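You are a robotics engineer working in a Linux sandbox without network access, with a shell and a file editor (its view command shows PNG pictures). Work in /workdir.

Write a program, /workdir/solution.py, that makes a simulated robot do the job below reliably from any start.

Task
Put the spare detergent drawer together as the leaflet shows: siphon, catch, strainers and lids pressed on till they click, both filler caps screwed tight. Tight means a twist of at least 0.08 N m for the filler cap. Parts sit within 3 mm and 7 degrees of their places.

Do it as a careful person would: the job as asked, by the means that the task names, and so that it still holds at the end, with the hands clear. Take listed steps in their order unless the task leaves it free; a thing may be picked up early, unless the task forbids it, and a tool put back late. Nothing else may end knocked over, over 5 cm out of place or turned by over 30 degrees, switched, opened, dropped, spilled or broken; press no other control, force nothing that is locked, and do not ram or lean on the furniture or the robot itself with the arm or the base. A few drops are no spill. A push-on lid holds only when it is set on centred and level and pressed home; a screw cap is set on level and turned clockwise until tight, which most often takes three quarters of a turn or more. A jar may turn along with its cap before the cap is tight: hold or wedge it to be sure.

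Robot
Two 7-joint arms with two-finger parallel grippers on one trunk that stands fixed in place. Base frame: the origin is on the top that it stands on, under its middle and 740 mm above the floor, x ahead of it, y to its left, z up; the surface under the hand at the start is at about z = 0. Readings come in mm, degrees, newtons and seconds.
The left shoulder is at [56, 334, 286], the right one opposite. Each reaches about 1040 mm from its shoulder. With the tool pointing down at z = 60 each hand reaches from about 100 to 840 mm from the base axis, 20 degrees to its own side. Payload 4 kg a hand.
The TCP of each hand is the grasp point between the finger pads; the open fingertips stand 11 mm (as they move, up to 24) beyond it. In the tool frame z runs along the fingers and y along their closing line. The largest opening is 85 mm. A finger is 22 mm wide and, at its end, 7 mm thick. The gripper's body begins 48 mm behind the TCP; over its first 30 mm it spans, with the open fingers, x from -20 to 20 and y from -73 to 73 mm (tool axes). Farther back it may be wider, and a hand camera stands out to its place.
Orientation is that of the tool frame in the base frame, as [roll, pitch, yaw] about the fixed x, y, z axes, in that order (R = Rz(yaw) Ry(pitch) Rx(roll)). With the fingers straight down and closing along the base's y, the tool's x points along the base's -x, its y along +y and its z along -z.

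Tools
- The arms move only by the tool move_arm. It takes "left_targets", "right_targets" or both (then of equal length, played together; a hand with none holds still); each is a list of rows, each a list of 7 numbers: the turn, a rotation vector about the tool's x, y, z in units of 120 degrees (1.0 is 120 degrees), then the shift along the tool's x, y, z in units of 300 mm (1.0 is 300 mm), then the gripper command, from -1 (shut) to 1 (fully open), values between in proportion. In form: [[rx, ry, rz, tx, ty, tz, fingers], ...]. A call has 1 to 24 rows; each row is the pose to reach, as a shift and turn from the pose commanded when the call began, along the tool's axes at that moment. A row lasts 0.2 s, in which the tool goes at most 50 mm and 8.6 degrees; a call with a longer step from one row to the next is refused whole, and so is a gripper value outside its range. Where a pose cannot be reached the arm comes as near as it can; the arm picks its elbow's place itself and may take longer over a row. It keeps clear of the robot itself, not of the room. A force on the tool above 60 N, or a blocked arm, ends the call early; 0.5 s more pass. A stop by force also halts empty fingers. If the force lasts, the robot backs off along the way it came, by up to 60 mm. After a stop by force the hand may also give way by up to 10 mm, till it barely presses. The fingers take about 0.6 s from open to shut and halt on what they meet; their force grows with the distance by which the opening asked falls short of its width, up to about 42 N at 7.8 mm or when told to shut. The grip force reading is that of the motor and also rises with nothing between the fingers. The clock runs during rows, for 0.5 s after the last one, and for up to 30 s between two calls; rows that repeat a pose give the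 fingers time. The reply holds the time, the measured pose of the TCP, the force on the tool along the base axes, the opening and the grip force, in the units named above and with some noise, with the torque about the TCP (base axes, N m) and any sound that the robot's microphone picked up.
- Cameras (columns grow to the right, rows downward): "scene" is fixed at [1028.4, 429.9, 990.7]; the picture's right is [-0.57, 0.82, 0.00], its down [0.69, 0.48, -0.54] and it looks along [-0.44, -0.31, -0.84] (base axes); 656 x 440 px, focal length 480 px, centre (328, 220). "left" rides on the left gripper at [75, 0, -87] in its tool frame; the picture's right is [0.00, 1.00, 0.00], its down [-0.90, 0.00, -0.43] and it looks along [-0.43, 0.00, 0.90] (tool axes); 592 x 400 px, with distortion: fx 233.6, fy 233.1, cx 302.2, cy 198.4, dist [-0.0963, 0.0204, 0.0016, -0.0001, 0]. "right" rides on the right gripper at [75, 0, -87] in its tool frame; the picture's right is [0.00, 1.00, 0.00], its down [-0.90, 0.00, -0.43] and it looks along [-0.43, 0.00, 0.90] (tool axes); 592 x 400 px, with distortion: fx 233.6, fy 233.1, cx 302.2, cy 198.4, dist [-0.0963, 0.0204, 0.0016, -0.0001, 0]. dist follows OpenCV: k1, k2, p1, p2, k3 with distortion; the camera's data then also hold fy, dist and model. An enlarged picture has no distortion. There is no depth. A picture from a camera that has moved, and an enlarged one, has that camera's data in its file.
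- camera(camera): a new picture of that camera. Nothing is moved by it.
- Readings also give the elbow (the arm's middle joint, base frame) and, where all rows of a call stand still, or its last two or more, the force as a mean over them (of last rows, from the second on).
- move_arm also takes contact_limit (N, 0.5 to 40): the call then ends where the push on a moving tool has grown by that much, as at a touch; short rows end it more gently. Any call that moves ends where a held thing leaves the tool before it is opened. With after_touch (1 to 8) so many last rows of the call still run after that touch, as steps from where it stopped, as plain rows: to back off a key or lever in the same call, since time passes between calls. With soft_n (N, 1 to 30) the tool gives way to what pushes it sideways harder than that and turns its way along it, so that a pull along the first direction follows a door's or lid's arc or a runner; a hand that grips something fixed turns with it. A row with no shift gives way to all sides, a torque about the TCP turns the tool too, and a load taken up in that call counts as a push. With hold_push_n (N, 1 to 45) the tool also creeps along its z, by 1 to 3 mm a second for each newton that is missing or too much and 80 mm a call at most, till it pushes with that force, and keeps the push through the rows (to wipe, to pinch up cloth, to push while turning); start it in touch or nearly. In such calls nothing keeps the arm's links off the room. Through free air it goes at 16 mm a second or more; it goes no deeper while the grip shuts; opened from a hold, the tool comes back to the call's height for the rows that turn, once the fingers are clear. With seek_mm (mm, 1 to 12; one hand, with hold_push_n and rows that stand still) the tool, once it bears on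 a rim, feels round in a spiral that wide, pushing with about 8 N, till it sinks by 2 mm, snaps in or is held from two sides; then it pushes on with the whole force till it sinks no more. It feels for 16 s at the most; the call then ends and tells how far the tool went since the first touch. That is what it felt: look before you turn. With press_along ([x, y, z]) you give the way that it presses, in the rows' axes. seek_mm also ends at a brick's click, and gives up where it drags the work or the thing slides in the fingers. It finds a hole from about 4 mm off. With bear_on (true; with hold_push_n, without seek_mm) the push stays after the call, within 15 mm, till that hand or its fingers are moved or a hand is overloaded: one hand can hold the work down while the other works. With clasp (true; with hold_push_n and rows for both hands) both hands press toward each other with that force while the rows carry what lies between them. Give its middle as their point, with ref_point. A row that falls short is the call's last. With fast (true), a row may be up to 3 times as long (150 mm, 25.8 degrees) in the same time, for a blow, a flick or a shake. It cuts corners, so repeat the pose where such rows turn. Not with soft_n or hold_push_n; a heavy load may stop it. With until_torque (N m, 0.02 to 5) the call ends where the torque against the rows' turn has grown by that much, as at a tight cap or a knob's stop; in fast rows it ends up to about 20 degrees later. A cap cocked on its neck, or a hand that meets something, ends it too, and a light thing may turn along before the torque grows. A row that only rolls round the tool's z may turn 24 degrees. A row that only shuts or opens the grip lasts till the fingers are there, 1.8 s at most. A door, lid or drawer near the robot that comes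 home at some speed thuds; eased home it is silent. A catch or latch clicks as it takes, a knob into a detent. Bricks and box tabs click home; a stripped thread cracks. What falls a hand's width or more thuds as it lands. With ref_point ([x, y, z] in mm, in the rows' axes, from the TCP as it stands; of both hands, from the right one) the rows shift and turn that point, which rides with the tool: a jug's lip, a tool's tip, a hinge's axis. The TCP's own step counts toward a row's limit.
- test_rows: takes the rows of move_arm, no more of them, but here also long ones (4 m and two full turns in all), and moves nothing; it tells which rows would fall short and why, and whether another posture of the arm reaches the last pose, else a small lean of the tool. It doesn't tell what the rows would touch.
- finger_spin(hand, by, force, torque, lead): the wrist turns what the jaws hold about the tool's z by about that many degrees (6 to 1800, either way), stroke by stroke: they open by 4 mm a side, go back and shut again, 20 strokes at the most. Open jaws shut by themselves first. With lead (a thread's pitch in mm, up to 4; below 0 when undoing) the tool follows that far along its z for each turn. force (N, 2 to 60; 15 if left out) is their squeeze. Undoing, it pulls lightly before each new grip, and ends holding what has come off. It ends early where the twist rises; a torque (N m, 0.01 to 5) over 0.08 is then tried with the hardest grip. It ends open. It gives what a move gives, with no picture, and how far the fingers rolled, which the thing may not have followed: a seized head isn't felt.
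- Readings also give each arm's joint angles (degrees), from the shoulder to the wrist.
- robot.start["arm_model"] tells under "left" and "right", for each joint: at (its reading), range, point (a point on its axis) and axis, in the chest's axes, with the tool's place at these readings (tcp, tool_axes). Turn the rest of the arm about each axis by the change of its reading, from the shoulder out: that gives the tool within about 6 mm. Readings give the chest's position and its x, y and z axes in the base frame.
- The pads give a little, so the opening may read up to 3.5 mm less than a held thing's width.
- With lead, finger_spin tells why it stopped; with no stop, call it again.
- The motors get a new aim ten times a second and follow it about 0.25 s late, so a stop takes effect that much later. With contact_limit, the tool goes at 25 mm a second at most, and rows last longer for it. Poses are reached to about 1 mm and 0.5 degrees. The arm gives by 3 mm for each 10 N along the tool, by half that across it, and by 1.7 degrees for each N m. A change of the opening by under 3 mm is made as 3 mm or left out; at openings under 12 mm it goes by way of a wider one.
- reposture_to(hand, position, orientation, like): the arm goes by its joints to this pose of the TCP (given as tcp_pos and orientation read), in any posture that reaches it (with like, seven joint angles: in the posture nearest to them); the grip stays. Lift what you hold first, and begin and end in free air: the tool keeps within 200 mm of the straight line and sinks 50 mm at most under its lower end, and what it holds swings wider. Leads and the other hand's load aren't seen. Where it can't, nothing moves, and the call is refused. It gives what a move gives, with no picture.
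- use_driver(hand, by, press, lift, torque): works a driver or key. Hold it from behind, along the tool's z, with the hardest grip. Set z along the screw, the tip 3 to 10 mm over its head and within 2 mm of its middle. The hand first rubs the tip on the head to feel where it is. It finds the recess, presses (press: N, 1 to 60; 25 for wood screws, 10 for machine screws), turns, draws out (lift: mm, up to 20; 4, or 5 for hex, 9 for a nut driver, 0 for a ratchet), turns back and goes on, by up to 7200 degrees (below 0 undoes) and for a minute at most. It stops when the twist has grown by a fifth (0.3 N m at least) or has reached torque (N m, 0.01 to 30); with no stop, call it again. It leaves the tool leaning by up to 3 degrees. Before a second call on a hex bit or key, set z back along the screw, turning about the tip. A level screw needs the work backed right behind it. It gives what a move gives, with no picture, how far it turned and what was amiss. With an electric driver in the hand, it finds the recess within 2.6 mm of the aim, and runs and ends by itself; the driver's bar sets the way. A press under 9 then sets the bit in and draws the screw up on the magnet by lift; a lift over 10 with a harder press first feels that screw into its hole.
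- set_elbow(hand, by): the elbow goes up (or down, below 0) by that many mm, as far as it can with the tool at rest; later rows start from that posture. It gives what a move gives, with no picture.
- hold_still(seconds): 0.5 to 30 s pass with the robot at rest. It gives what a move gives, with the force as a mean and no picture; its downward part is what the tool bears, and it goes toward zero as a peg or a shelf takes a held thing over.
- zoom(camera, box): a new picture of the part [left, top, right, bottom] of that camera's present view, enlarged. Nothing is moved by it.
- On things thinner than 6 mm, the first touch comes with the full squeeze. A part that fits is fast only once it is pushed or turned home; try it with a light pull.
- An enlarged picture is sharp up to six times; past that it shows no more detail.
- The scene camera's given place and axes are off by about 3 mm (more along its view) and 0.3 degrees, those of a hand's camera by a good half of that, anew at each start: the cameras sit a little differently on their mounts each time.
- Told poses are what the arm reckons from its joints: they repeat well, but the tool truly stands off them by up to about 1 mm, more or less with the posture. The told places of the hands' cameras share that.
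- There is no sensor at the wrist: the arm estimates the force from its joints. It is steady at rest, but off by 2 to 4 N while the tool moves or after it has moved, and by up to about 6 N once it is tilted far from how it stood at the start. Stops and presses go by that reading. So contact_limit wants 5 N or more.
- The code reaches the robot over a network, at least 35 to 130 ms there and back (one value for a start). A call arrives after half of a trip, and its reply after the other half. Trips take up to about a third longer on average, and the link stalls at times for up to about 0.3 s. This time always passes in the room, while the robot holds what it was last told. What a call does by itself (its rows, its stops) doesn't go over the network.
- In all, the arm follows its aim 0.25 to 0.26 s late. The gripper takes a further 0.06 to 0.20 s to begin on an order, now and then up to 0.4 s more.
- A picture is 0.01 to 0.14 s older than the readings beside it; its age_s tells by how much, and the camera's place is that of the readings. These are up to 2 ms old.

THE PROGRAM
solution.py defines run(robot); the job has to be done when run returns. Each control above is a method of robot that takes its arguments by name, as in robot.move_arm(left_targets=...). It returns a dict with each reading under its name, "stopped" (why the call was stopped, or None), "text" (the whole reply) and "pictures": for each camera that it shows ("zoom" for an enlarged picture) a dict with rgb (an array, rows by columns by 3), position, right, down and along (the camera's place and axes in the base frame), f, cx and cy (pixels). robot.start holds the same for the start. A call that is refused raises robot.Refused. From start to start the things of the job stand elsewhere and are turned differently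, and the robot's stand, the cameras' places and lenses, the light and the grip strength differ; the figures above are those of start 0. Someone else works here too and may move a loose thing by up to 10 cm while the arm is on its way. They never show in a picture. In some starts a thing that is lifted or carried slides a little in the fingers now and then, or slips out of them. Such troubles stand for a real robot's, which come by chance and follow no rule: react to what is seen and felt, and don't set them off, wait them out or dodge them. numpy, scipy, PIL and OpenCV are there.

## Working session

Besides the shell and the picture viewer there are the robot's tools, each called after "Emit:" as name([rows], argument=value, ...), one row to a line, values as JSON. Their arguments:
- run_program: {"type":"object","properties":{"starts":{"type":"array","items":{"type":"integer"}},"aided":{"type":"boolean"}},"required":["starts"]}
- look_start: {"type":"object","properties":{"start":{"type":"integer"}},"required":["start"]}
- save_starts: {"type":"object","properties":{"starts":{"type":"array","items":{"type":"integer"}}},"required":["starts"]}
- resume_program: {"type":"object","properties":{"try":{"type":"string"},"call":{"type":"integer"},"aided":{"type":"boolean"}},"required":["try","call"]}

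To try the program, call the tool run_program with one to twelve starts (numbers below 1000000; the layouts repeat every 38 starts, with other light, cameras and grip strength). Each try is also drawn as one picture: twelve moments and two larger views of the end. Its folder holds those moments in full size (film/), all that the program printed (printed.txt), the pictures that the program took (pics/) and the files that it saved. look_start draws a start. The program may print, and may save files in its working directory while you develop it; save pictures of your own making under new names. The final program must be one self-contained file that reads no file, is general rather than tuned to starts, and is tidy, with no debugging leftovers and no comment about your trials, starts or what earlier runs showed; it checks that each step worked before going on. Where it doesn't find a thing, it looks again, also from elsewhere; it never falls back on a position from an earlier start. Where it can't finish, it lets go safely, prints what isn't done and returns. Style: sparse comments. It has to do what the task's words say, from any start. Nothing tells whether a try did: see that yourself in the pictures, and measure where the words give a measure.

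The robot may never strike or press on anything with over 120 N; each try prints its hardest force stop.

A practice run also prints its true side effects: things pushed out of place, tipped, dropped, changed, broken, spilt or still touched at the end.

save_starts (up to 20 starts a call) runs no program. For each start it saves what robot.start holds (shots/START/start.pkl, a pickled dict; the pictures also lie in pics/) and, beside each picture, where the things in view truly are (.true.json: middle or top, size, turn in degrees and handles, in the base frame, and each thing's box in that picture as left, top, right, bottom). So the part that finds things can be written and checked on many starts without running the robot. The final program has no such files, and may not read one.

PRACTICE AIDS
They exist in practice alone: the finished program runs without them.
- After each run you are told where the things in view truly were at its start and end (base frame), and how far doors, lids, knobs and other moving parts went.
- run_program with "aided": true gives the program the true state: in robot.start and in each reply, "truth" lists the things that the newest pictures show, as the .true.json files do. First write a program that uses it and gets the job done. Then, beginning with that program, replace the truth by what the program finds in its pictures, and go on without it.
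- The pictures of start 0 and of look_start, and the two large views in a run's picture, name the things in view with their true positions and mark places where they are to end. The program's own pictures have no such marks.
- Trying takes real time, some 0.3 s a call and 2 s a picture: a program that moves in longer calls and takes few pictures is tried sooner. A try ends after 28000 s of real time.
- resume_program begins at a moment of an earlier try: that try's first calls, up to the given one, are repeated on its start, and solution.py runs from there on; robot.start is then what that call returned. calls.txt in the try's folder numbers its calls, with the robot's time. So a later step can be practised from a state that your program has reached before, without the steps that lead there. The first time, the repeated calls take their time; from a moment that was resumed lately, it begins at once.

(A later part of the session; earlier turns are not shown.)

View /workdir/runs/039_start206/film.png

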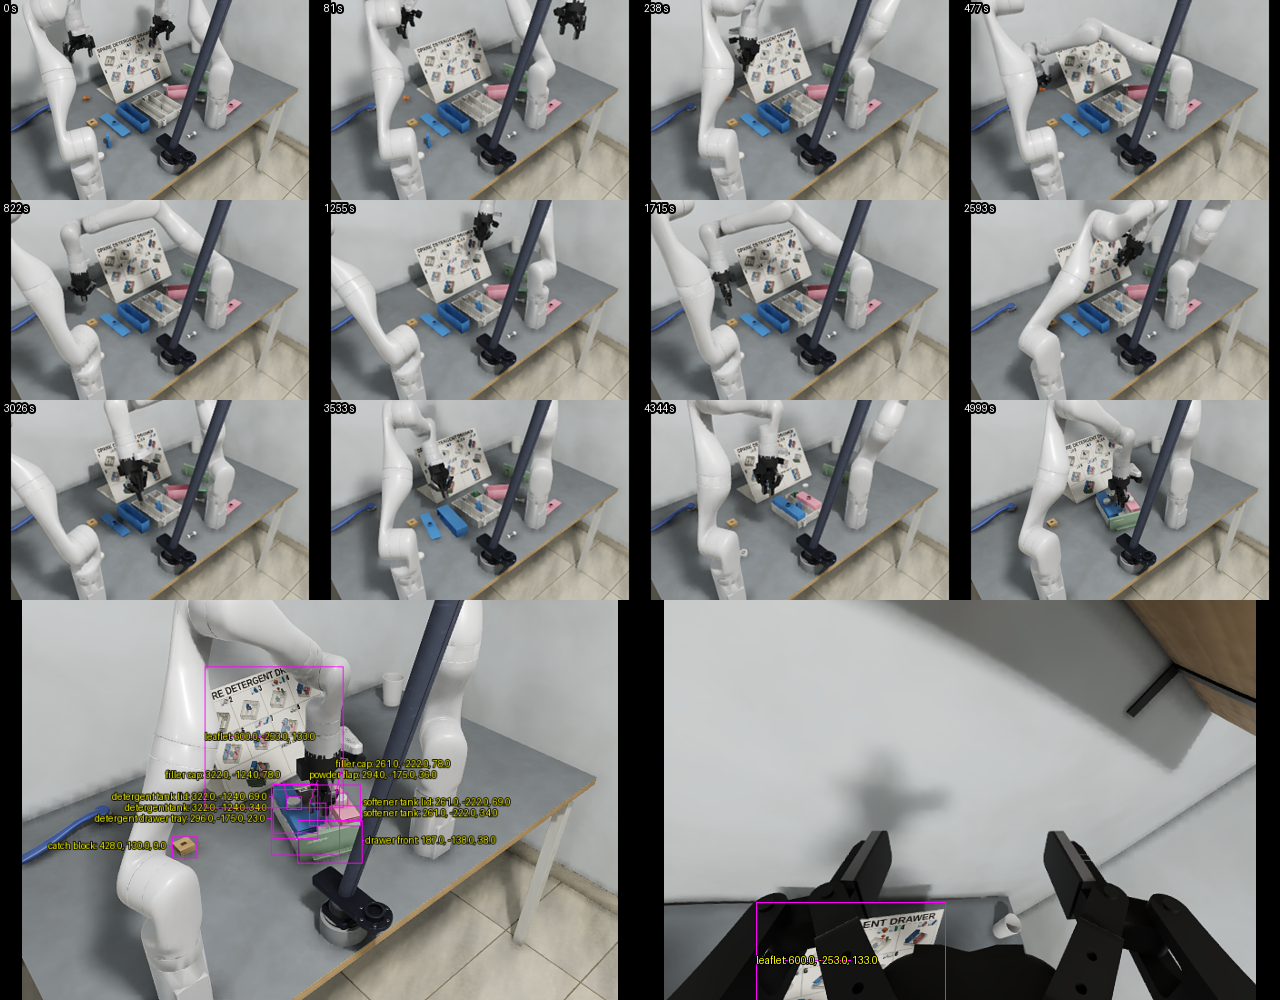

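```bash
cd /workdir && sed -n 236,277p src/b_parts.py; cat dev/sub.py; cat dev/fake.py; cat fastall; cat dev/fast.py
```

```text
class Thing:
    """A thing in the room. Its pose is kept relative to what bears it: a hand, another thing or the table.

    A part goes entry mm deep into its seat on its parent, and finds the way in from play mm aside.
    """

    def __init__(self, name, kind, parent=None, seat=(0, 0, 0), entry=0.0, play=(0, 0), joint='loose'):
        self.name, self.kind, self.shape = name, kind, kind.shape
        self.parent, self.seat, self.entry, self.play, self.joint = parent, pose(p=seat), entry, play, joint
        self.base = self.local = self.gripped = self.sure = self.last_seen = None
        self.fast, self.tumbled, self.trust, self.mishaps = False, False, 0.0, 0

    @property
    def T(self):
        return self.local if self.base is None else self.base.T @ self.local

    @property
    def known(self):
        return self.local is not None

    @property
    def middle(self):
        return apply(self.T, self.shape.middle)

    @property
    def home(self):
        """Where the thing belongs in the finished drawer."""
        return self.T if self.parent is None else self.parent.home @ self.seat

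    @property
    def offset(self):
        """Where the part's foot is, seen from its seat."""
        return (inverse(self.home) @ self.T)[:3, 3]

    def put(self, T, base=None):
        self.base, self.local = base, T if base is None else inverse(base.T) @ T

    def forget(self):
        self.last_seen = self.middle if self.known else self.last_seen
        self.base = self.local = None
        self.fast, self.trust = False, 0.0

def sub(p,*pairs):
    s=open(p).read()
    for a,b in zip(pairs[::2],pairs[1::2]):
        assert a in s,(p,a); s=s.replace(a,b)
    open(p,'w').write(s)
def between(p,a,b,new):
    s=open(p).read(); i=s.index(a); j=s.index(b,i) if b else len(s); open(p,'w').write(s[:i]+new+s[j:])
# offline kinematic stand-in for smoke tests: python3 dev/fake.py LAYOUT [dev files]
import sys,os
exec(open('/workdir/dev/lib.py').read())
COL={'tray':(160,155,140),'flap':(45,105,170),'catch':(200,110,40),'siphon':(50,140,70),'strainer':(185,183,175),'filler':(190,188,180),'detergent':(40,95,165),'softener':(190,105,125),'front':(105,135,95),'leaflet':(175,172,158),'block':(170,135,85)}
MESH=Shape([lathe([(17.5,8),(17.5,34)])],step=50)
HOLE={n:Shape([lathe([(d,-.3),(d,1)])],step=50) for n,d in((60,10.3),(48,8.3),(16,25.5))}
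def faces(solid):
    if not hasattr(solid,'F'):
        solid.F=[]
        for pl in solid.planes:
            P=solid.points[np.abs(solid.points@pl[:3]+pl[3]+solid.radius)<.02]+pl[:3]*solid.radius
            if len(P)<3: continue
            c=P.mean(0); u=unit(P[0]-c); v=np.cross(pl[:3],u); P=P[np.argsort(np.arctan2((P-c)@v,(P-c)@u))]
            solid.F.append((P+unit(P-c)*solid.radius*1.2,pl[:3]))
    return solid.F
def render(C,f,cx,cy,items,size=(592,399)):
    W,H=size; img=np.full((H,W,3),100.,np.float32); zb=np.zeros((H,W),np.float32); back=inverse(C)
    U,V=np.meshgrid((np.arange(W,dtype=np.float32)+.5-cx)/f,(np.arange(H,dtype=np.float32)+.5-cy)/f)
    for shape,T,col in items:
        M=back@T; c=apply(M,shape.middle)
        if c[2]<-shape.reach: continue
        for s in shape.solids:
            for P,n in faces(s):
                Q=apply(M,P); m=M[:3,:3]@n; d=m@Q[0]
                if d>=0 or Q[:,2].max()<8: continue
                if Q[:,2].min()<8:
                    R=[]
                    for a,b in zip(Q,np.roll(Q,-1,0)):
                        if a[2]>=8: R.append(a)
                        if (a[2]>=8)!=(b[2]>=8): R.append(a+(b-a)*(8-a[2])/(b[2]-a[2]))
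                    Q=np.array(R)
                p=np.clip(Q[:,:2]/Q[:,2:]*f+(cx-.5,cy-.5),-3e4,3e4); lo=np.maximum(p.min(0),0).astype(int); hi=np.minimum(p.max(0)+2,size).astype(int)
                if (hi<=lo).any(): continue
                k=np.zeros((hi[1]-lo[1],hi[0]-lo[0]),np.uint8); cv2.fillConvexPoly(k,((p-lo)*16).astype(np.int32),1,8,4)
                sl=slice(lo[1],hi[1]),slice(lo[0],hi[0]); iz=(m[0]*U[sl]+m[1]*V[sl]+m[2])/d; k=(k>0)&(iz>zb[sl])
                zb[sl][k]=iz[k]; img[sl][k]=np.array(col)*(.8+.2*(T[:3,:3]@n)@(.4,.5,.77))*(.8+.2*min(apply(T,P)[:,2].mean()/30,1))*1.15
    return np.clip(cv2.GaussianBlur(img,(0,0),.8)+np.random.normal(size=img.shape),0,255).astype(np.uint8)
class Fake:
    class Refused(Exception): pass
    def __init__(s,i,events=()):
        i,mirror=i%38,i>=38
        s.start=pickle.load(open(f'/workdir/shots/{i}/start.pkl','rb')); s.t=0; s.n=0; s.events=dict(events); s.grabs=0; s.lifts=0
        s.H={n:Hand(s,n) for n in('left','right')}; s.H['left'].other=s.H['right']; s.H['right'].other=s.H['left']
        s.leaflet,s.tray,s.block,s.parts=the_things(); s.TT=TT=truth_of(i)
        if mirror:
            for t in TT: t['centre'][1]*=-1; t['yaw']=180-t['yaw']
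        from_truth(TT,s.leaflet,s.tray,s.parts)
        for b in TT:
            if b['name']=='catch block': s.block.put(pose(turn(Z,b['yaw']),np.r_[b['centre'][:2],0]))
        s.all=[t for t in [s.leaflet,s.tray,s.block]+s.parts if t.known]
        for t in s.parts:
            if not t.known: t.put(shifted(t.kind.rests[0],s.tray.middle*(1,1,0))); s.free(t); s.all.append(t)
        s.room=Room(list(s.H.values()),s.leaflet,[])
        for h in s.H.values(): h.off=h.T@inverse(h.arm.forward(h.q)[2][0]); h.held=None
    def reply(s,stopped=None,**k):
        r=dict(time=s.t,stopped=stopped,text='',pictures={},**k)
        for n,h in s.H.items(): r.update({n+'_orientation':Rotation.from_matrix(h.T[:3,:3]).as_euler('xyz',degrees=True),n+'_tcp_pos':h.T[:3,3].copy(),n+'_joint angles':h.q.copy(),n+'_force':[0,0,0],n+'_moment':[0,0,getattr(h,'twist',0)],n+'_opening':h.opening})
        return r
    def zoom(s,camera,box):
        p=s.start['pictures'][camera]; s.t+=.1
        items=[(t.shape,t.T,next(c for k,c in COL.items() if k in t.name)) for t in s.all]
        items=[i for i,t in zip(items,s.all) if 'strainer' not in t.name]+[x for t in s.all if 'strainer' in t.name for x in((t.kind.coloured,t.T,COL['strainer']),(MESH,t.T,(70,70,72)))]
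        items+=[(HOLE[round(t.shape.high[2])],t.T,(25,25,25)) for t in s.all if t.kind.turns>4]
        for h in s.H.values(): items+=[(pad_shape(int(h.opening)),h.T,(30,30,30))]+[(a,b,(150,150,150)) for a,b in h.blockers()[1:]]+[(Shape(finger_shape(int(h.opening)).solids[4:],step=200),h.T,(30,30,30))]
        C=View(p).told if camera=='scene' else s.H[camera].T@CAMERA
        b=np.array(box,float).reshape(2,2); K=np.array([[p['f'],0,p['cx']],[0,p['f'],p['cy']],[0,0,1]])
        n=cv2.undistortPoints(b[:,None],K,np.array(p.get('dist',[0.]*5)))[:,0]; f=592/(n[1,0]-n[0,0]); cx,cy=(296,199.5)-n.mean(0)*f
        r=s.reply(); r['pictures']={'zoom':dict(rgb=render(C,f,cx,cy,items),position=C[:3,3],right=C[:3,0],down=C[:3,1],along=C[:3,2],f=f,cx=cx,cy=cy)}; return r
    def seat_of(s,t):
        for p in s.parts:
            if p.kind is t.kind and (p.parent is s.tray or p.parent.fast):
                o=(inverse(p.home)@t.T)[:3,3]
                if np.hypot(*o[:2])<8 and o[2]<p.entry+5 and t.T[2,2]>.98: return p,o
        return None,None
    def fall(s,t):
        t.put(pose(turn(Z,np.random.uniform(360)),np.r_[t.middle[:2],0])@t.kind.rests[np.random.randint(len(t.kind.rests))]); s.free(t)
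    def free(s,t):
        T=t.T
        for r in range(0,300,2):
            a=np.random.uniform(7); t.put(shifted(T,r*np.array([np.cos(a),np.sin(a),0])))
            if all(t.shape.boxes.at(t.T).gap(o.shape.boxes.at(o.T))[0]>15 for o in s.all if o is not t) and t.middle[0]>120: return
    def bump(s,h):
        body=gripper_boxes(int(h.opening),0.).at(h.T); body=Boxes(body.poses,body.half,0.)
        for t in s.all:
            if t is not h.held and not(t.kind.turns>4 and np.linalg.norm(t.middle-h.T[:3,3])<50) and body.gap(t.shape.boxes.at(t.T))[0]<-1.5: print('   BUMP',h.name,t.name,s.t)
    def near_body(s,h,q):
        g=gripper_boxes(int(h.opening)).at(h.arm.forward(q)[2]); o=h.other; b=o.arm.links(o.q[None])[0]
        return np.minimum(g.gap(s.room.fixtures)-9,(h.arm.links(q)[0]+g).gap(Boxes(b.poses[0],b.half,b.margin))+5)
    def move_arm(s,left_targets=None,right_targets=None,**k):
        h=s.H['left' if left_targets else 'right']; rows=np.array(left_targets or right_targets); T0=h.T; stop=None; heard={}; last=np.zeros(7)
        for r in rows:
            if np.linalg.norm(r[3:6]-last[3:6])*300>50.01 or np.linalg.norm(r[:3]-last[:3])*120>(24 if not r[:2].any() and not r[3:6].any() else 8.61): raise s.Refused('step')
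            last=r; T=T0@pose(Rotation.from_rotvec(r[:3]*120,degrees=True).as_matrix(),r[3:6]*300); s.t+=.2
            q,ok=h.arm.follow(h.q,T[None],6)
            if not ok[0] or h.arm.room(q)[0]<0: q,ok=h.arm.follow(np.clip(q,h.arm.limits[:,0]+8,h.arm.limits[:,1]-8),T[None],6)
            if not ok[0] or h.arm.room(q)[0]<0 or s.near_body(h,q)[0]<min(0,s.near_body(h,h.q[None])[0]-.5): print('   short',h.name,ok,h.arm.room(q),s.near_body(h,q)); break
            h.q,h.T=q[0],T
            if h.held is not None and h.held.base is h and h.held is not s.tray:
                p,o=s.seat_of(h.held); floor=p is not None and (0 if (np.abs(o[:2])<np.add(p.play,1)).all() or o[2]<p.entry-3 else p.entry)
                depth=(floor-o[2]) if p is not None else -lowest(h.held.shape.boxes.at(h.held.T))[0]-(1 if h.held.kind.turns<5 else 2)
                if depth>.3: h.T=shifted(h.T,depth*Z); stop='the force on the tool changed by as much as was asked'; break
        s.t+=.5; want=(rows[-1,6]+1)*42.5
        if 'hold_push_n' in k and h.held is not None and k['hold_push_n']>19 and not getattr(s.seat_of(h.held)[0],'snapped',1-(s.seat_of(h.held)[0] is not None)): heard={'heard':'snap'}; s.seat_of(h.held)[0].snapped=1
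        h.twist=getattr(h,'twist',0)+.2 if 'hold_push_n' in k else 0
        if h.held is not None and want>h.opening+1: s.release(h)
        if h.held is None:
            if want<h.opening-1:
                for t in s.all:
                    L=apply(inverse(h.T)@t.T,t.shape.at); tip=fingertip(h.opening)
                    L=L[(np.abs(L[:,0])<11)&(L[:,2]<tip)&(L[:,2]>tip-38)&(np.abs(L[:,1])<h.opening/2+1)]
                    if len(L)>1:
                        w=t.kind.grasps.widths; h.held=t; h.opening=float(w[np.abs(w-h.opening+8).argmin()])-.5
                        if not t.fast: t.put(t.T,h)
                        elif 'flap' in t.name: s.tray.put(s.tray.T,h)
                        break
            if h.held is None: h.opening=want
        if h.held is None and h.T[2,3]<130:
            for t in s.parts:
                if t.known and not t.fast and t.base is None and np.linalg.norm(t.middle-h.T[:3,3])<90 and not getattr(t,'near',0):
                    t.near=1; s.grabs+=1
                    if s.events.get(f'move{s.grabs}'): t.put(shifted(t.T,[40,40,0])); s.free(t); print('   MOVED',t.name)
        s.bump(h)
        return s.reply(stop,**heard)
    def release(s,h):
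        t,h.held=h.held,None
        if s.tray.base is h: s.tray.put(s.tray.T)
        if t is None or t.base is not h: return
        p,o=s.seat_of(t) if t is not s.tray else (None,0)
        if h.other.held is t: t.put(t.T,h.other)
        elif p is not None and o[2]<3:
            if p is not t: t.base,t.local=p.base,p.local; t=p
            t.put(t.home,t.parent); t.fast=True
        elif lowest(t.shape.boxes.at(t.T))[0]<3: t.put(t.T)
        else: print('   DROP',t.name,o); s.fall(t)
    def finger_spin(s,hand,**k):
        h=s.H[hand]; s.release(h); h.opening=51.; s.t+=20; return s.reply('the twist at the wrist rose',**{'fingers rolled':100})
    def hold_still(s,seconds): s.t+=seconds; return s.reply()
    def reposture_to(s,hand,position,orientation,like):
        h=s.H[hand]; nb=s.near_body(h,np.linspace(h.q,like,20))
        if nb.min()<min(0,nb[0]-.5) or np.abs(h.q-like).max()>60 and np.random.uniform()<.1: raise s.Refused('no way %.0f'%nb.min())
        s.t+=np.abs(h.q-like).max()/20+.8; h.q=np.array(like); h.T=pose(Rotation.from_euler('xyz',orientation,degrees=True).as_matrix(),position)
        if h.held is not None:
            s.lifts+=1
            if s.events.get(f'slip{s.lifts}'): t,h.held=h.held,None; h.opening=0.; s.fall(t); print('   SLIP',t.name); return s.reply('the held thing left the tool')
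        return s.reply()
if __name__=='__main__':
    lay=int(sys.argv[1]); R=Fake(lay,[(a,1) for a in sys.argv[2:] if not a.endswith('.py')]); W=types.SimpleNamespace(Hand=Hand)
    code=[open(f).read() for f in sys.argv[2:] if f.endswith('.py')]
    os.makedirs(f'/tmp/f{lay}',exist_ok=True); os.chdir(f'/tmp/f{lay}')
    for c in code: exec(c)
    np.random.seed(lay)
    if 'fast' in sys.argv: exec(open('/workdir/dev/fast.py').read())
    run(R); print(lay,'time',round(R.t),'cpu',round(time.process_time()),'not in:',[p.name for p in R.parts if not p.fast])
#!/bin/bash
# planning test over layouts (38.. = mirrored); results in /tmp/fast/
export OPENBLAS_NUM_THREADS=1; rm -rf /tmp/fast; mkdir -p /tmp/fast
echo $@ | tr ' ' '\n' | xargs -P 2 -I{} sh -c 'timeout 900 python3 /workdir/dev/fake.py {} dev/spy.py dev/e9.py fast > /tmp/fast/{}.txt 2>&1'
# truth in place of vision, for planning tests
def _true(t,near=None):
    if t.name in('tray','leaflet','block'): return getattr(R,t.name).T
    same=[p for p in R.parts if p.shape.reach==t.shape.reach]
    at=t.middle if t.known else t.last_seen
    p=min(same,key=lambda p:np.linalg.norm(p.middle-at)+(1000*p.fast if not t.fast and t.base is None else 0))
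    if not t.known: return p.T
    S=p.T@t.kind.symmetries; T=S[angle_between(S,t.T).argmin()]
    return T
def _survey(self):
    for h in self.hands: h.set_fingers(85); h.feel(shifted(h.T,max(420-h.T[2,3],0)*Z))
    for a,b in zip([self.leaflet,self.tray,self.block]+self.parts,[R.leaflet,R.tray,R.block]+R.parts):
        if b.known: a.put(b.T); a.trust=1.; self.room.take_in(a)
    for b in R.TT:
        if b['name']=='dish brush': self.room.clutter.append(Shape([block(*b['size'])]).boxes.at(pose(turn(Z,b['yaw']),b['centre'])))
    for a,b in itertools.combinations(self.parts,2):
        if a.kind is b.kind and (a.middle-b.middle)@(a.home-b.home)[:3,3]<0: a.local,b.local=b.local,a.local
def _scan2(self,hand,whole,things,*a):
    for t in things: t.put(_true(t))
def _measure(self,t,*a,**k):
    F=Fit(_true(t),.9); F.worth=.9
    if np.linalg.norm(apply(F.T,t.shape.middle)-t.middle)>8: F.worth=F.score=0
    return F
def _search(self,wanted,*a,**k):
    for t in wanted: t.put(_true(t)); t.trust=1.
Job.survey=_survey; Job.scan=_scan2; Job.measure=Job.identify=_measure; Job.search=_search
Job.check_load=lambda self,h: h.load.put(_true(h.load),h)
Job.check_drawer=lambda self,h,p: self.tray.put(R.tray.T)
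Hand.look=lambda self,p=None: None
def dump(job): pass
```

```bash
cd /workdir && export OPENBLAS_NUM_THREADS=1; cat > /tmp/ed.py <<'EOF'
exec(open('dev/sub.py').read())
sub('src/b_parts.py',
"white, cream = pale(0.8, 1.5), pale(0.15, 5)","white, cream = pale(0.8, 1.5), pale(0.8, 1.6)",
"""        self.last_seen = self.middle if self.known else self.last_seen
""","""        if self.known and (self.trust > SURE or self.last_seen is None):
            self.last_seen = self.middle
""",
"""class Thing:
""","""LIKELY, SURE = 0.2, 0.4  # the worth of a sighting that counts, and of those that settle where a thing is


class Thing:
""")
sub('src/f_plan.py',
"""        else:
            self.widen(thing.middle[None], 90 if thing.last_seen is not None else 130)
            self.table.append(thing.middle[:2])
""","""        elif thing.tumbled:
            back = self.leaflet.T[:3, 1]  # it may have rolled right up to the wall there
            excess = max(thing.middle @ back + 90 - (self.floor_plan @ back[:2]).max(), 0)
            self.widen(thing.middle[None] - excess * back, 90 * (thing.trust > SURE))
        else:
            self.widen(thing.middle[None], 90 if thing.last_seen is not None else 130)
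            self.table.append(thing.middle[:2])
""",
"""        return self.fixtures + self.leaflet.shape.boxes.at(self.leaflet.T, 6) if self.leaflet.known else self.fixtures
""","""        \"\"\"The robot's own trunk, the leaflet, and the room above it, where a shelf may hang on the wall.\"\"\"
        if not self.leaflet.known:
            return self.fixtures + OVERHEAD.at(pose(p=-1000 * Y))
        return self.fixtures + (self.leaflet.shape.boxes.at(np.eye(4), 6) + OVERHEAD).at(self.leaflet.T)
""",
"""SWIVELS = np.array""","""OVERHEAD = Boxes(*zip(block(3000, (-150, 2000), (810, 1500)).box))
SWIVELS = np.array""",
"self.widen(thing.middle[None] - excess * back, 90 * (thing.trust > SURE))","if thing.trust > SURE:\n                self.widen(thing.middle[None] - excess * back, 90)")
sub('src/h_sight.py',
"    LIKELY, SURE = 0.2, 0.4  # the worth of a sighting that counts, and of those that settle where a thing is\n","",
"self.LIKELY","LIKELY","self.SURE","SURE",
"""                best = max(fits, key=lambda found: found.worth, default=None)
""","""                best = max((found for found in fits if found.score > 0.43), key=lambda found: found.worth, default=None)
""",
"""        mask = uncovered(whole, self.room.screens([t for t in self.things if t.kind.tint is not thing.kind.tint]))
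""","""        unlike = [t for t in self.things if t.kind.tint is not thing.kind.tint and t is not self.block]
        mask = uncovered(whole, self.room.screens(unlike))
""",
"""        if not self.tray.known:
            self.find_large()
        view = hand.look()
        if self.tray.known:
""","""        view = hand.look()
        if not self.tray.known:
            self.find_large()
        else:
""",
"""            hand.balance = table_balance(hand.look())
        views = [self.look_round(hand) for hand in self.hands]
        centre = self.tray.middle if self.tray.known else np.mean([hand.T[:3, 3] for hand in self.hands], 0) * (1, 1, 0)
        views = self.search([self.tray] + self.parts, centre, 450, (330, 440), views)
        self.check_ends(views)
""","""            hand.balance = table_balance(hand.look())
            self.calibrate(hand)
        self.find_large()
        self.search([self.tray], np.mean([hand.T[:3, 3] for hand in self.hands], 0) * (1, 1, 0), 450, (330, 440), [])
        views = [self.look_round(hand) for hand in self.hands]
        with contextlib.suppress(Trouble):  # what is missing is looked for again when it is needed
            self.search(self.parts, self.tray.middle, 450, (330, 440), views)
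        self.check_ends(views)
""",
"""            if a.kind is b.kind and (a.middle""","""            if a.kind is b.kind and a.known and b.known and (a.middle""",
'''    def search(self, wanted, centre, radius, heights, views=()):
        """Look from one new place after another until the wanted things are found; returns the views."""
        spots, views = table_grid(40) + 10 * Z, list(views)
''','''    def search(self, wanted, centre, radius, heights, views):
        """Look from one new place after another, adding to the views so far, until the wanted things are found."""
        spots = table_grid(40) + 10 * Z
''',
"""if not thing.known))
        return views
""","""if not thing.known))
""")
sub('src/i_job.py',
"""                    self.search([part], part.last_seen * (1, 1, 0), 130, (200, 330))
""","""                    centre, radius = (self.tray.middle, 450) if part.last_seen is None else (part.last_seen, 130)
                    self.search([part], centre * (1, 1, 0), radius + 50 * failures, (200, 330), [])
""",
"part.gripped, part.sure, part.mishaps = part.local, unit(sure * (1, 0, 1)), 0","part.gripped, part.sure, part.trust, part.mishaps = part.local, unit(sure * (1, 0, 1)), 1.0, 0")
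sub('dev/fast.py',"Job.check_load=","Job.is_reversed=lambda *a: False\nJob.check_load=")
EOF
python3 /tmp/ed.py; sed -n '/def take_in/,/def obstacles/p' src/f_plan.py; cat dev/e9.py; python3 - <<'EOF'
exec(open('/workdir/dev/large.py').read())
print(max(pickle.load(open(f'shots/{i}/start.pkl','rb'))[h+'_tcp_pos'][2] for i in ALL for h in('left','right')), OVERHEAD.poses[0,:3,3],OVERHEAD.half)
EOF
(./fastall $(seq 0 37) > /dev/null 2>&1 &)
```

```text
    def take_in(self, thing):
        """A thing that lies on the table shows that there is table, and room round it."""
        if thing is self.leaflet:
            self.widen(apply(thing.T, thing.shape.corners), 1)
        elif thing.tumbled:
            back = self.leaflet.T[:3, 1]  # it may have rolled right up to the wall there
            excess = max(thing.middle @ back + 90 - (self.floor_plan @ back[:2]).max(), 0)
            if thing.trust > SURE:
                self.widen(thing.middle[None] - excess * back, 90)
        else:
            self.widen(thing.middle[None], 90 if thing.last_seen is not None else 130)
            self.table.append(thing.middle[:2])

    def wall_gap(self, boxes, bold=True):
        """The gap to that outline; if bold, it lies farther out on the side from which the leaflet is read."""
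        leeway = 130 * (1 - self.outward @ self.leaflet.T[:3, 1]) if bold and self.leaflet.known else 0
        return (self.extent + leeway - boxes.beyond(self.outward)).min(1)

    def tall(self):
        """The robot's own trunk, the leaflet, and the room above it, where a shelf may hang on the wall."""
        if not self.leaflet.known:
            return self.fixtures + OVERHEAD.at(pose(p=-1000 * Y))
        return self.fixtures + (self.leaflet.shape.boxes.at(np.eye(4), 6) + OVERHEAD).at(self.leaflet.T)

    def obstacles(self, *without, clutter=True):
_run=run
def run(robot):
    try: _run(robot)
    except Exception: log(traceback.format_exc()[-900:]); print('CRASH')
    log('cpu',time.process_time())
354.7 [   0.  925. 1155.] [[1500. 1075.  345.]]
```

```bash
sleep 560; cat /tmp/fast/*.txt | cut -c1-150 | tail -70
```

```text
   short right [ True] [25.6] [-2.2]
   short right [ True] [25.6] [-2.2]
   short right [ True] [25.6] [-2.2]
   short right [ True] [25.6] [-2.2]
   short right [ True] [31.] [-1.3]
   short right [ True] [31.] [-1.3]
   short left [ True] [36.2] [-2.9]
   short left [ True] [36.2] [-2.9]
   short right [ True] [32.1] [-1.3]
   short right [ True] [32.1] [-1.3]
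   short left [ True] [19.1] [-2.9]
   short left [ True] [19.1] [-2.9]
   short left [ True] [28.6] [-2.6]
   short left [ True] [28.6] [-2.6]
   short left [ True] [28.6] [-2.6]
   short left [ True] [28.6] [-2.6]
   short left [ True] [23.] [-1.3]
   short left [ True] [23.] [-1.3]
   short right [ True] [20.3] [-2.6]
   short right [ True] [20.3] [-2.6]
   short left [ True] [35.] [-1.3]
   short left [ True] [35.] [-1.3]
Stopped: the left hand did not arrive: out of reach.
Not done: powder flap, release catch, siphon cap, detergent tank, softener tank, strainer of the detergent tank, strainer of the softener tank, deterg
14 time 163 cpu 11 not in: ['powder flap', 'release catch', 'siphon cap', 'detergent tank', 'softener tank', 'strainer of the detergent tank', 'strain
   short right [ True] [40.9] [-6.]
   short right [ True] [40.9] [-6.]
   short right [ True] [40.9] [-6.]
   short right [ True] [40.9] [-6.]
   short right [ True] [50.2] [-6.]
   short right [ True] [50.2] [-6.]
   short right [ True] [50.2] [-6.]
   short right [ True] [50.2] [-6.]
   short right [ True] [46.5] [-5.]
   short right [ True] [46.5] [-5.]
Stopped: the right hand did not arrive: out of reach.
Not done: drawer front.
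15 time 713 cpu 96 not in: ['drawer front']
The drawer is put together.
16 time 459 cpu 27 not in: []
The drawer is put together.
17 time 413 cpu 24 not in: []
The drawer is put together.
18 time 457 cpu 40 not in: []
   short left [False] [8.5] [11.]
The drawer is put together.
19 time 487 cpu 26 not in: []
The drawer is put together.
2 time 437 cpu 49 not in: []
The drawer is put together.
20 time 452 cpu 28 not in: []
The drawer is put together.
21 time 479 cpu 31 not in: []
The drawer is put together.
22 time 445 cpu 28 not in: []
The drawer is put together.
3 time 450 cpu 52 not in: []
   short left [False] [3.5] [11.]
The drawer is put together.
4 time 516 cpu 32 not in: []
The drawer is put together.
5 time 433 cpu 73 not in: []
The drawer is put together.
6 time 420 cpu 27 not in: []
The drawer is put together.
7 time 432 cpu 29 not in: []
The drawer is put together.
8 time 432 cpu 29 not in: []
The drawer is put together.
9 time 440 cpu 28 not in: []
```

```bash
cd /workdir; sleep 300; grep -h "time" /tmp/fast/*.txt | cut -c1-70 | sort -n | paste - - ; for r in runs/*_start{128,91,52,53,14,15,90,129}; do [ -d $r ] && echo $r $(tail -1 $r/printed.txt | cut -c1-100); done; grep -v "^ *[0-9.]* *#[0-9]* \(cont\|hold\)" /tmp/f14/log.txt | cut -c1-150 | head -20;  grep -v "^ *[0-9.]* *#[0-9]* \(cont\|hold\)" /tmp/f15/log.txt | cut -c1-150 | tail -32
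```

```text
0 time 460 cpu 27 not in: []	1 time 473 cpu 43 not in: []
2 time 437 cpu 49 not in: []	3 time 450 cpu 52 not in: []
4 time 516 cpu 32 not in: []	5 time 433 cpu 73 not in: []
6 time 420 cpu 27 not in: []	7 time 432 cpu 29 not in: []
8 time 432 cpu 29 not in: []	9 time 440 cpu 28 not in: []
10 time 441 cpu 34 not in: []	11 time 489 cpu 46 not in: []
12 time 460 cpu 28 not in: []	13 time 495 cpu 52 not in: []
14 time 163 cpu 11 not in: ['powder flap', 'release catch', 'siphon ca	15 time 713 cpu 96 not in: ['drawer front']
16 time 459 cpu 27 not in: []	17 time 413 cpu 24 not in: []
18 time 457 cpu 40 not in: []	19 time 487 cpu 26 not in: []
20 time 452 cpu 28 not in: []	21 time 479 cpu 31 not in: []
22 time 445 cpu 28 not in: []	23 time 447 cpu 48 not in: []
24 time 457 cpu 46 not in: []	25 time 457 cpu 30 not in: []
26 time 441 cpu 30 not in: []	27 time 492 cpu 66 not in: []
28 time 328 cpu 157 not in: ['strainer of the detergent tank', 'strain	29 time 517 cpu 38 not in: []
30 time 485 cpu 52 not in: []	31 time 485 cpu 50 not in: []
32 time 439 cpu 25 not in: []	33 time 163 cpu 11 not in: ['powder flap', 'release catch', 'siphon ca
35 time 463 cpu 27 not in: []	36 time 481 cpu 25 not in: []
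runs/036_start128 The drawer is put together.
runs/028_start91 The drawer is put together.
   2.6 #2 take powder flap cost 9 left
  10.0   TROUBLE the left hand did not arrive: out of reach
  10.0 #7 recover powder flap
  10.0 #7 take powder flap cost 9 left
  23.2   TROUBLE the left hand did not arrive: out of reach
  23.2 #12 recover powder flap
  23.2 #12 take powder flap cost 11 right
  23.2 #12 make_way left
  33.7   TROUBLE the right hand did not arrive: out of reach
  33.7 #18 recover powder flap
  33.7 #18 take powder flap cost 9 right
  33.7   REFUSED reposture_to no way 11
  33.7   TROUBLE reposture_to was refused: no way 11
  47.6   TROUBLE the right hand did not arrive: out of reach
  47.6 #24 recover powder flap
  47.6 #24 take powder flap cost 16 right
  60.3   TROUBLE the right hand did not arrive: out of reach
  60.3 #29 recover powder flap
  60.3 #29 take powder flap cost 15 left
  60.3 #29 make_way right
 628.8 #381 recover drawer front
 630.1 #382 set_down drawer front cost 69 right
 641.2 #387 take drawer front cost 57 right
 655.8 #395 insert drawer front
 655.8 #395 make_way left
 656.7 #396 make_way right
 659.4 #397 make_way left
 660.3   TROUBLE the right hand has no free way
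 660.3 #398 recover drawer front
 661.6 #399 insert drawer front
 661.6 #399 make_way left
 662.4 #400 make_way right
 663.4 #401 make_way left
 664.2   TROUBLE the right hand has no free way
 664.2 #402 recover drawer front
 665.5 #403 set_down drawer front cost 69 right
 673.6 #408 take drawer front cost 56 right
 682.4 #416 insert drawer front
 686.5   REFUSED reposture_to no way -6
 686.5   TROUBLE reposture_to was refused: no way -6
 690.7   REFUSED reposture_to no way -6
 690.7   TROUBLE reposture_to was refused: no way -6
 693.1   REFUSED reposture_to no way -6
 693.1   TROUBLE reposture_to was refused: no way -6
 694.8   REFUSED reposture_to no way -6
 694.8   TROUBLE reposture_to was refused: no way -6
 696.0   REFUSED reposture_to no way -6
 696.0   TROUBLE reposture_to was refused: no way -6
 697.4   TROUBLE the right hand did not arrive: out of reach
 697.4 #423 withdraw
 697.4 #423 set_down drawer front cost 74 right
 712.7 cpu 96.281885153
```

```bash
cd /workdir; export OPENBLAS_NUM_THREADS=1; sleep 60; cat /tmp/fast/{34,37}.txt | tail -5| cut -c1-100; for r in runs/*_start{104,142,147,109,110,148,71,72,66}; do [ -d $r ] && echo $r $(tail -1 $r/printed.txt | cut -c1-100); done;  grep -v "^ *[0-9.]* *#[0-9]* \(cont\|hold\)" /tmp/f28/log.txt | cut -c1-150 | tail -42 | head -30; sed -i "s#glob.glob('src/\*.py')#glob.glob(os.environ.get('SRC','src')+'/*.py')#" dev/lib.py; for l in 14 33; do SRC=/tmp/src_039 timeout 200 python3 dev/fake.py $l dev/spy.py dev/e9.py fast | tail -1 | cut -c1-100; done
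```

```text
   short right [ True] [15.3] [-2.8]
The drawer is put together.
34 time 517 cpu 89 not in: []
The drawer is put together.
37 time 469 cpu 43 not in: []
runs/028_start104 The drawer is put together.
runs/036_start142 Not done: filler cap of the softener lid, drawer front.
runs/036_start147 Not done: strainer of the detergent tank, strainer of the softener tank, detergent lid, softener lid
runs/028_start110 Not done: powder flap, release catch, siphon cap, detergent tank, softener tank, strainer of the det
runs/036_start148 Not done: strainer of the detergent tank, strainer of the softener tank, detergent lid, softener lid
 206.1 #133 recover strainer of the detergent tank
 206.8 #134 take strainer of the detergent tank cost 44 left
 219.6   TROUBLE the left hand did not arrive: out of reach
 219.6 #140 recover strainer of the detergent tank
 220.3 #141 take strainer of the detergent tank cost 48 left
 233.3   TROUBLE the left hand did not arrive: out of reach
 233.3 #146 recover strainer of the detergent tank
 234.0 #147 take strainer of the detergent tank cost 52 left
 237.9   TROUBLE the left hand did not arrive: out of reach
 237.9 #152 recover strainer of the detergent tank
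 238.6 #153 take strainer of the detergent tank cost 55 left
 251.6   TROUBLE the left hand did not arrive: out of reach
 251.6 #158 recover strainer of the detergent tank
 252.3 #159 take strainer of the detergent tank cost 56 left
 254.8   REFUSED reposture_to no way 9
 254.8   TROUBLE reposture_to was refused: no way 9
 267.6   TROUBLE the left hand did not arrive: out of reach
 267.6 #168 recover strainer of the detergent tank
 268.5 #169 take strainer of the detergent tank cost 63 left
 273.2   TROUBLE the left hand did not arrive: out of reach
 273.2 #174 recover strainer of the detergent tank
 273.9 #175 take strainer of the detergent tank cost 66 left
 286.8   TROUBLE the left hand did not arrive: out of reach
 286.8 #181 recover strainer of the detergent tank
 287.5 #182 take strainer of the detergent tank cost 72 left
 302.0   TROUBLE the left hand did not arrive: out of reach
 302.0 #190 recover strainer of the detergent tank
 302.9 #191 take strainer of the detergent tank cost 67 left
 305.8   REFUSED reposture_to no way -5
 305.8   TROUBLE reposture_to was refused: no way -5
14 time 163 cpu 11 not in: ['powder flap', 'release catch', 'siphon cap', 'detergent tank', 'softene
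33 time 174 cpu 11 not in: ['powder flap', 'release catch', 'siphon cap', 'detergent tank', 'softene
```

```bash
cd /workdir; python3 dev/build.py dev/spy.py dev/e9.py; cp -r src /tmp/src_041; cat dev/why.py | head -30; cat dev/fails.py | head -30; cat lg
```

```text
exec(open('/workdir/dev/off.py').read())
import re,collections
def why(job,part):
    room=job.room; T=part.T; g=part.kind.grasps
    turns=T@part.kind.symmetries; tools=turns[:,None]@g.poses
    tilt=np.degrees(np.arccos(np.clip(-tools[...,2,2],-1,1)))
    C=collections.Counter(); best={}
    obst={t.name:t.shape.boxes.at(t.T) for t in room.things if t.known and t is not part and t.base not in room.hands}
    obst['fixtures']=room.fixtures; obst['leaflet']=room.leaflet.shape.boxes.at(room.leaflet.T,6)
    for i,c in enumerate(room.clutter): obst['clutter']=obst['clutter']+c if 'clutter' in obst else c
    for w in np.unique(g.widths):
        live=np.nonzero((tilt<61)&(g.widths==w))
        if not len(live[0]): continue
        gr=gripper_boxes(w).at(tools[live]); gaps={k:gr.gap(o) for k,o in obst.items()}
        gaps['table']=lowest(gr)-0.2; gaps['wall']=room.wall_gap(gr)
        for j in range(len(live[0])):
            key=tuple(k[:12] for k,v in gaps.items() if v[j]<0) or ('POSTURE',)
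            C[key]+=1; m=min(v[j] for v in gaps.values()); best[key]=max(best.get(key,-99),m)
    print('   ',{k:(n,round(best[k],1)) for k,n in sorted(C.items(),key=lambda kv:-best[kv[0]])[:4]})
if __name__=='__main__':
  for r in sorted(glob.glob(f'/workdir/runs/{sys.argv[1]}*')):
    L=open(r+'/log.txt').read().split('\n')
    for i,l in enumerate(L):
        if ' FAIL ' in l and 'neither' in l:
            n=[int(m[1]) for x in L[:i] if (m:=re.search(r'#(\d+) recover',x))][-1]
            job=state(f'{r}/state{n:04d}.pkl'); name=l.split('FAIL ')[1].split(' neither')[0]
            part=[p for p in job.parts if p.name==name][0]
            print(r[-3:],n,name[:14],part.middle,'z',part.T[2,:3].round(2).tolist(),'low %.1f'%lowest(part.shape.boxes.at(part.T))[0],'trust %.2f'%part.trust,re.sub(r'\.0| ','',l.split('TRUE')[-1]))
            why(job,part)
import glob,re,sys,collections
for r in sorted(glob.glob(f'/workdir/runs/{sys.argv[1]}*')):
    L=open(r+'/log.txt').read().split('\n'); idx=[i for i,l in enumerate(L) if re.search(r' (DROP|FAIL) ',l)]
    last=0
    for i in idx:
        l=L[i]
        if ' FAIL ' in l:
            tr=collections.Counter(re.sub(r'^.*TROUBLE ','',x).replace('the ','').replace(' of detergent','').replace(' of softener','')[:58] for x in L[last:i] if 'TROUBLE' in x and 'slipped' not in x and 'refused' not in x)
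            n=[int(m[1]) for x in L[last:i] if (m:=re.search(r'#(\d+) recover',x))]
            print(r[-3:],n[:1],re.sub(r' of the| +',' ',l)[:24].split('FAIL')[-1],re.sub(r'\.0| ','',l.split('TRUE')[-1]),dict(tr.most_common(3)))
        last=i
#!/bin/bash
# compact log
cat runs/$1*/log.txt | sed "s/,\? *'hardest[^,}]*//; s/{}//" | grep -v 'move_arm *$\|reposture_to *$' | sed 's/  */ /g; s/-0\. /0 /g; s/-0\.\]/0]/g; s/\. / /g; s/\.\]/]/g; s/check_//; s/ of th / /' | cut -c1-${2:-170}
```

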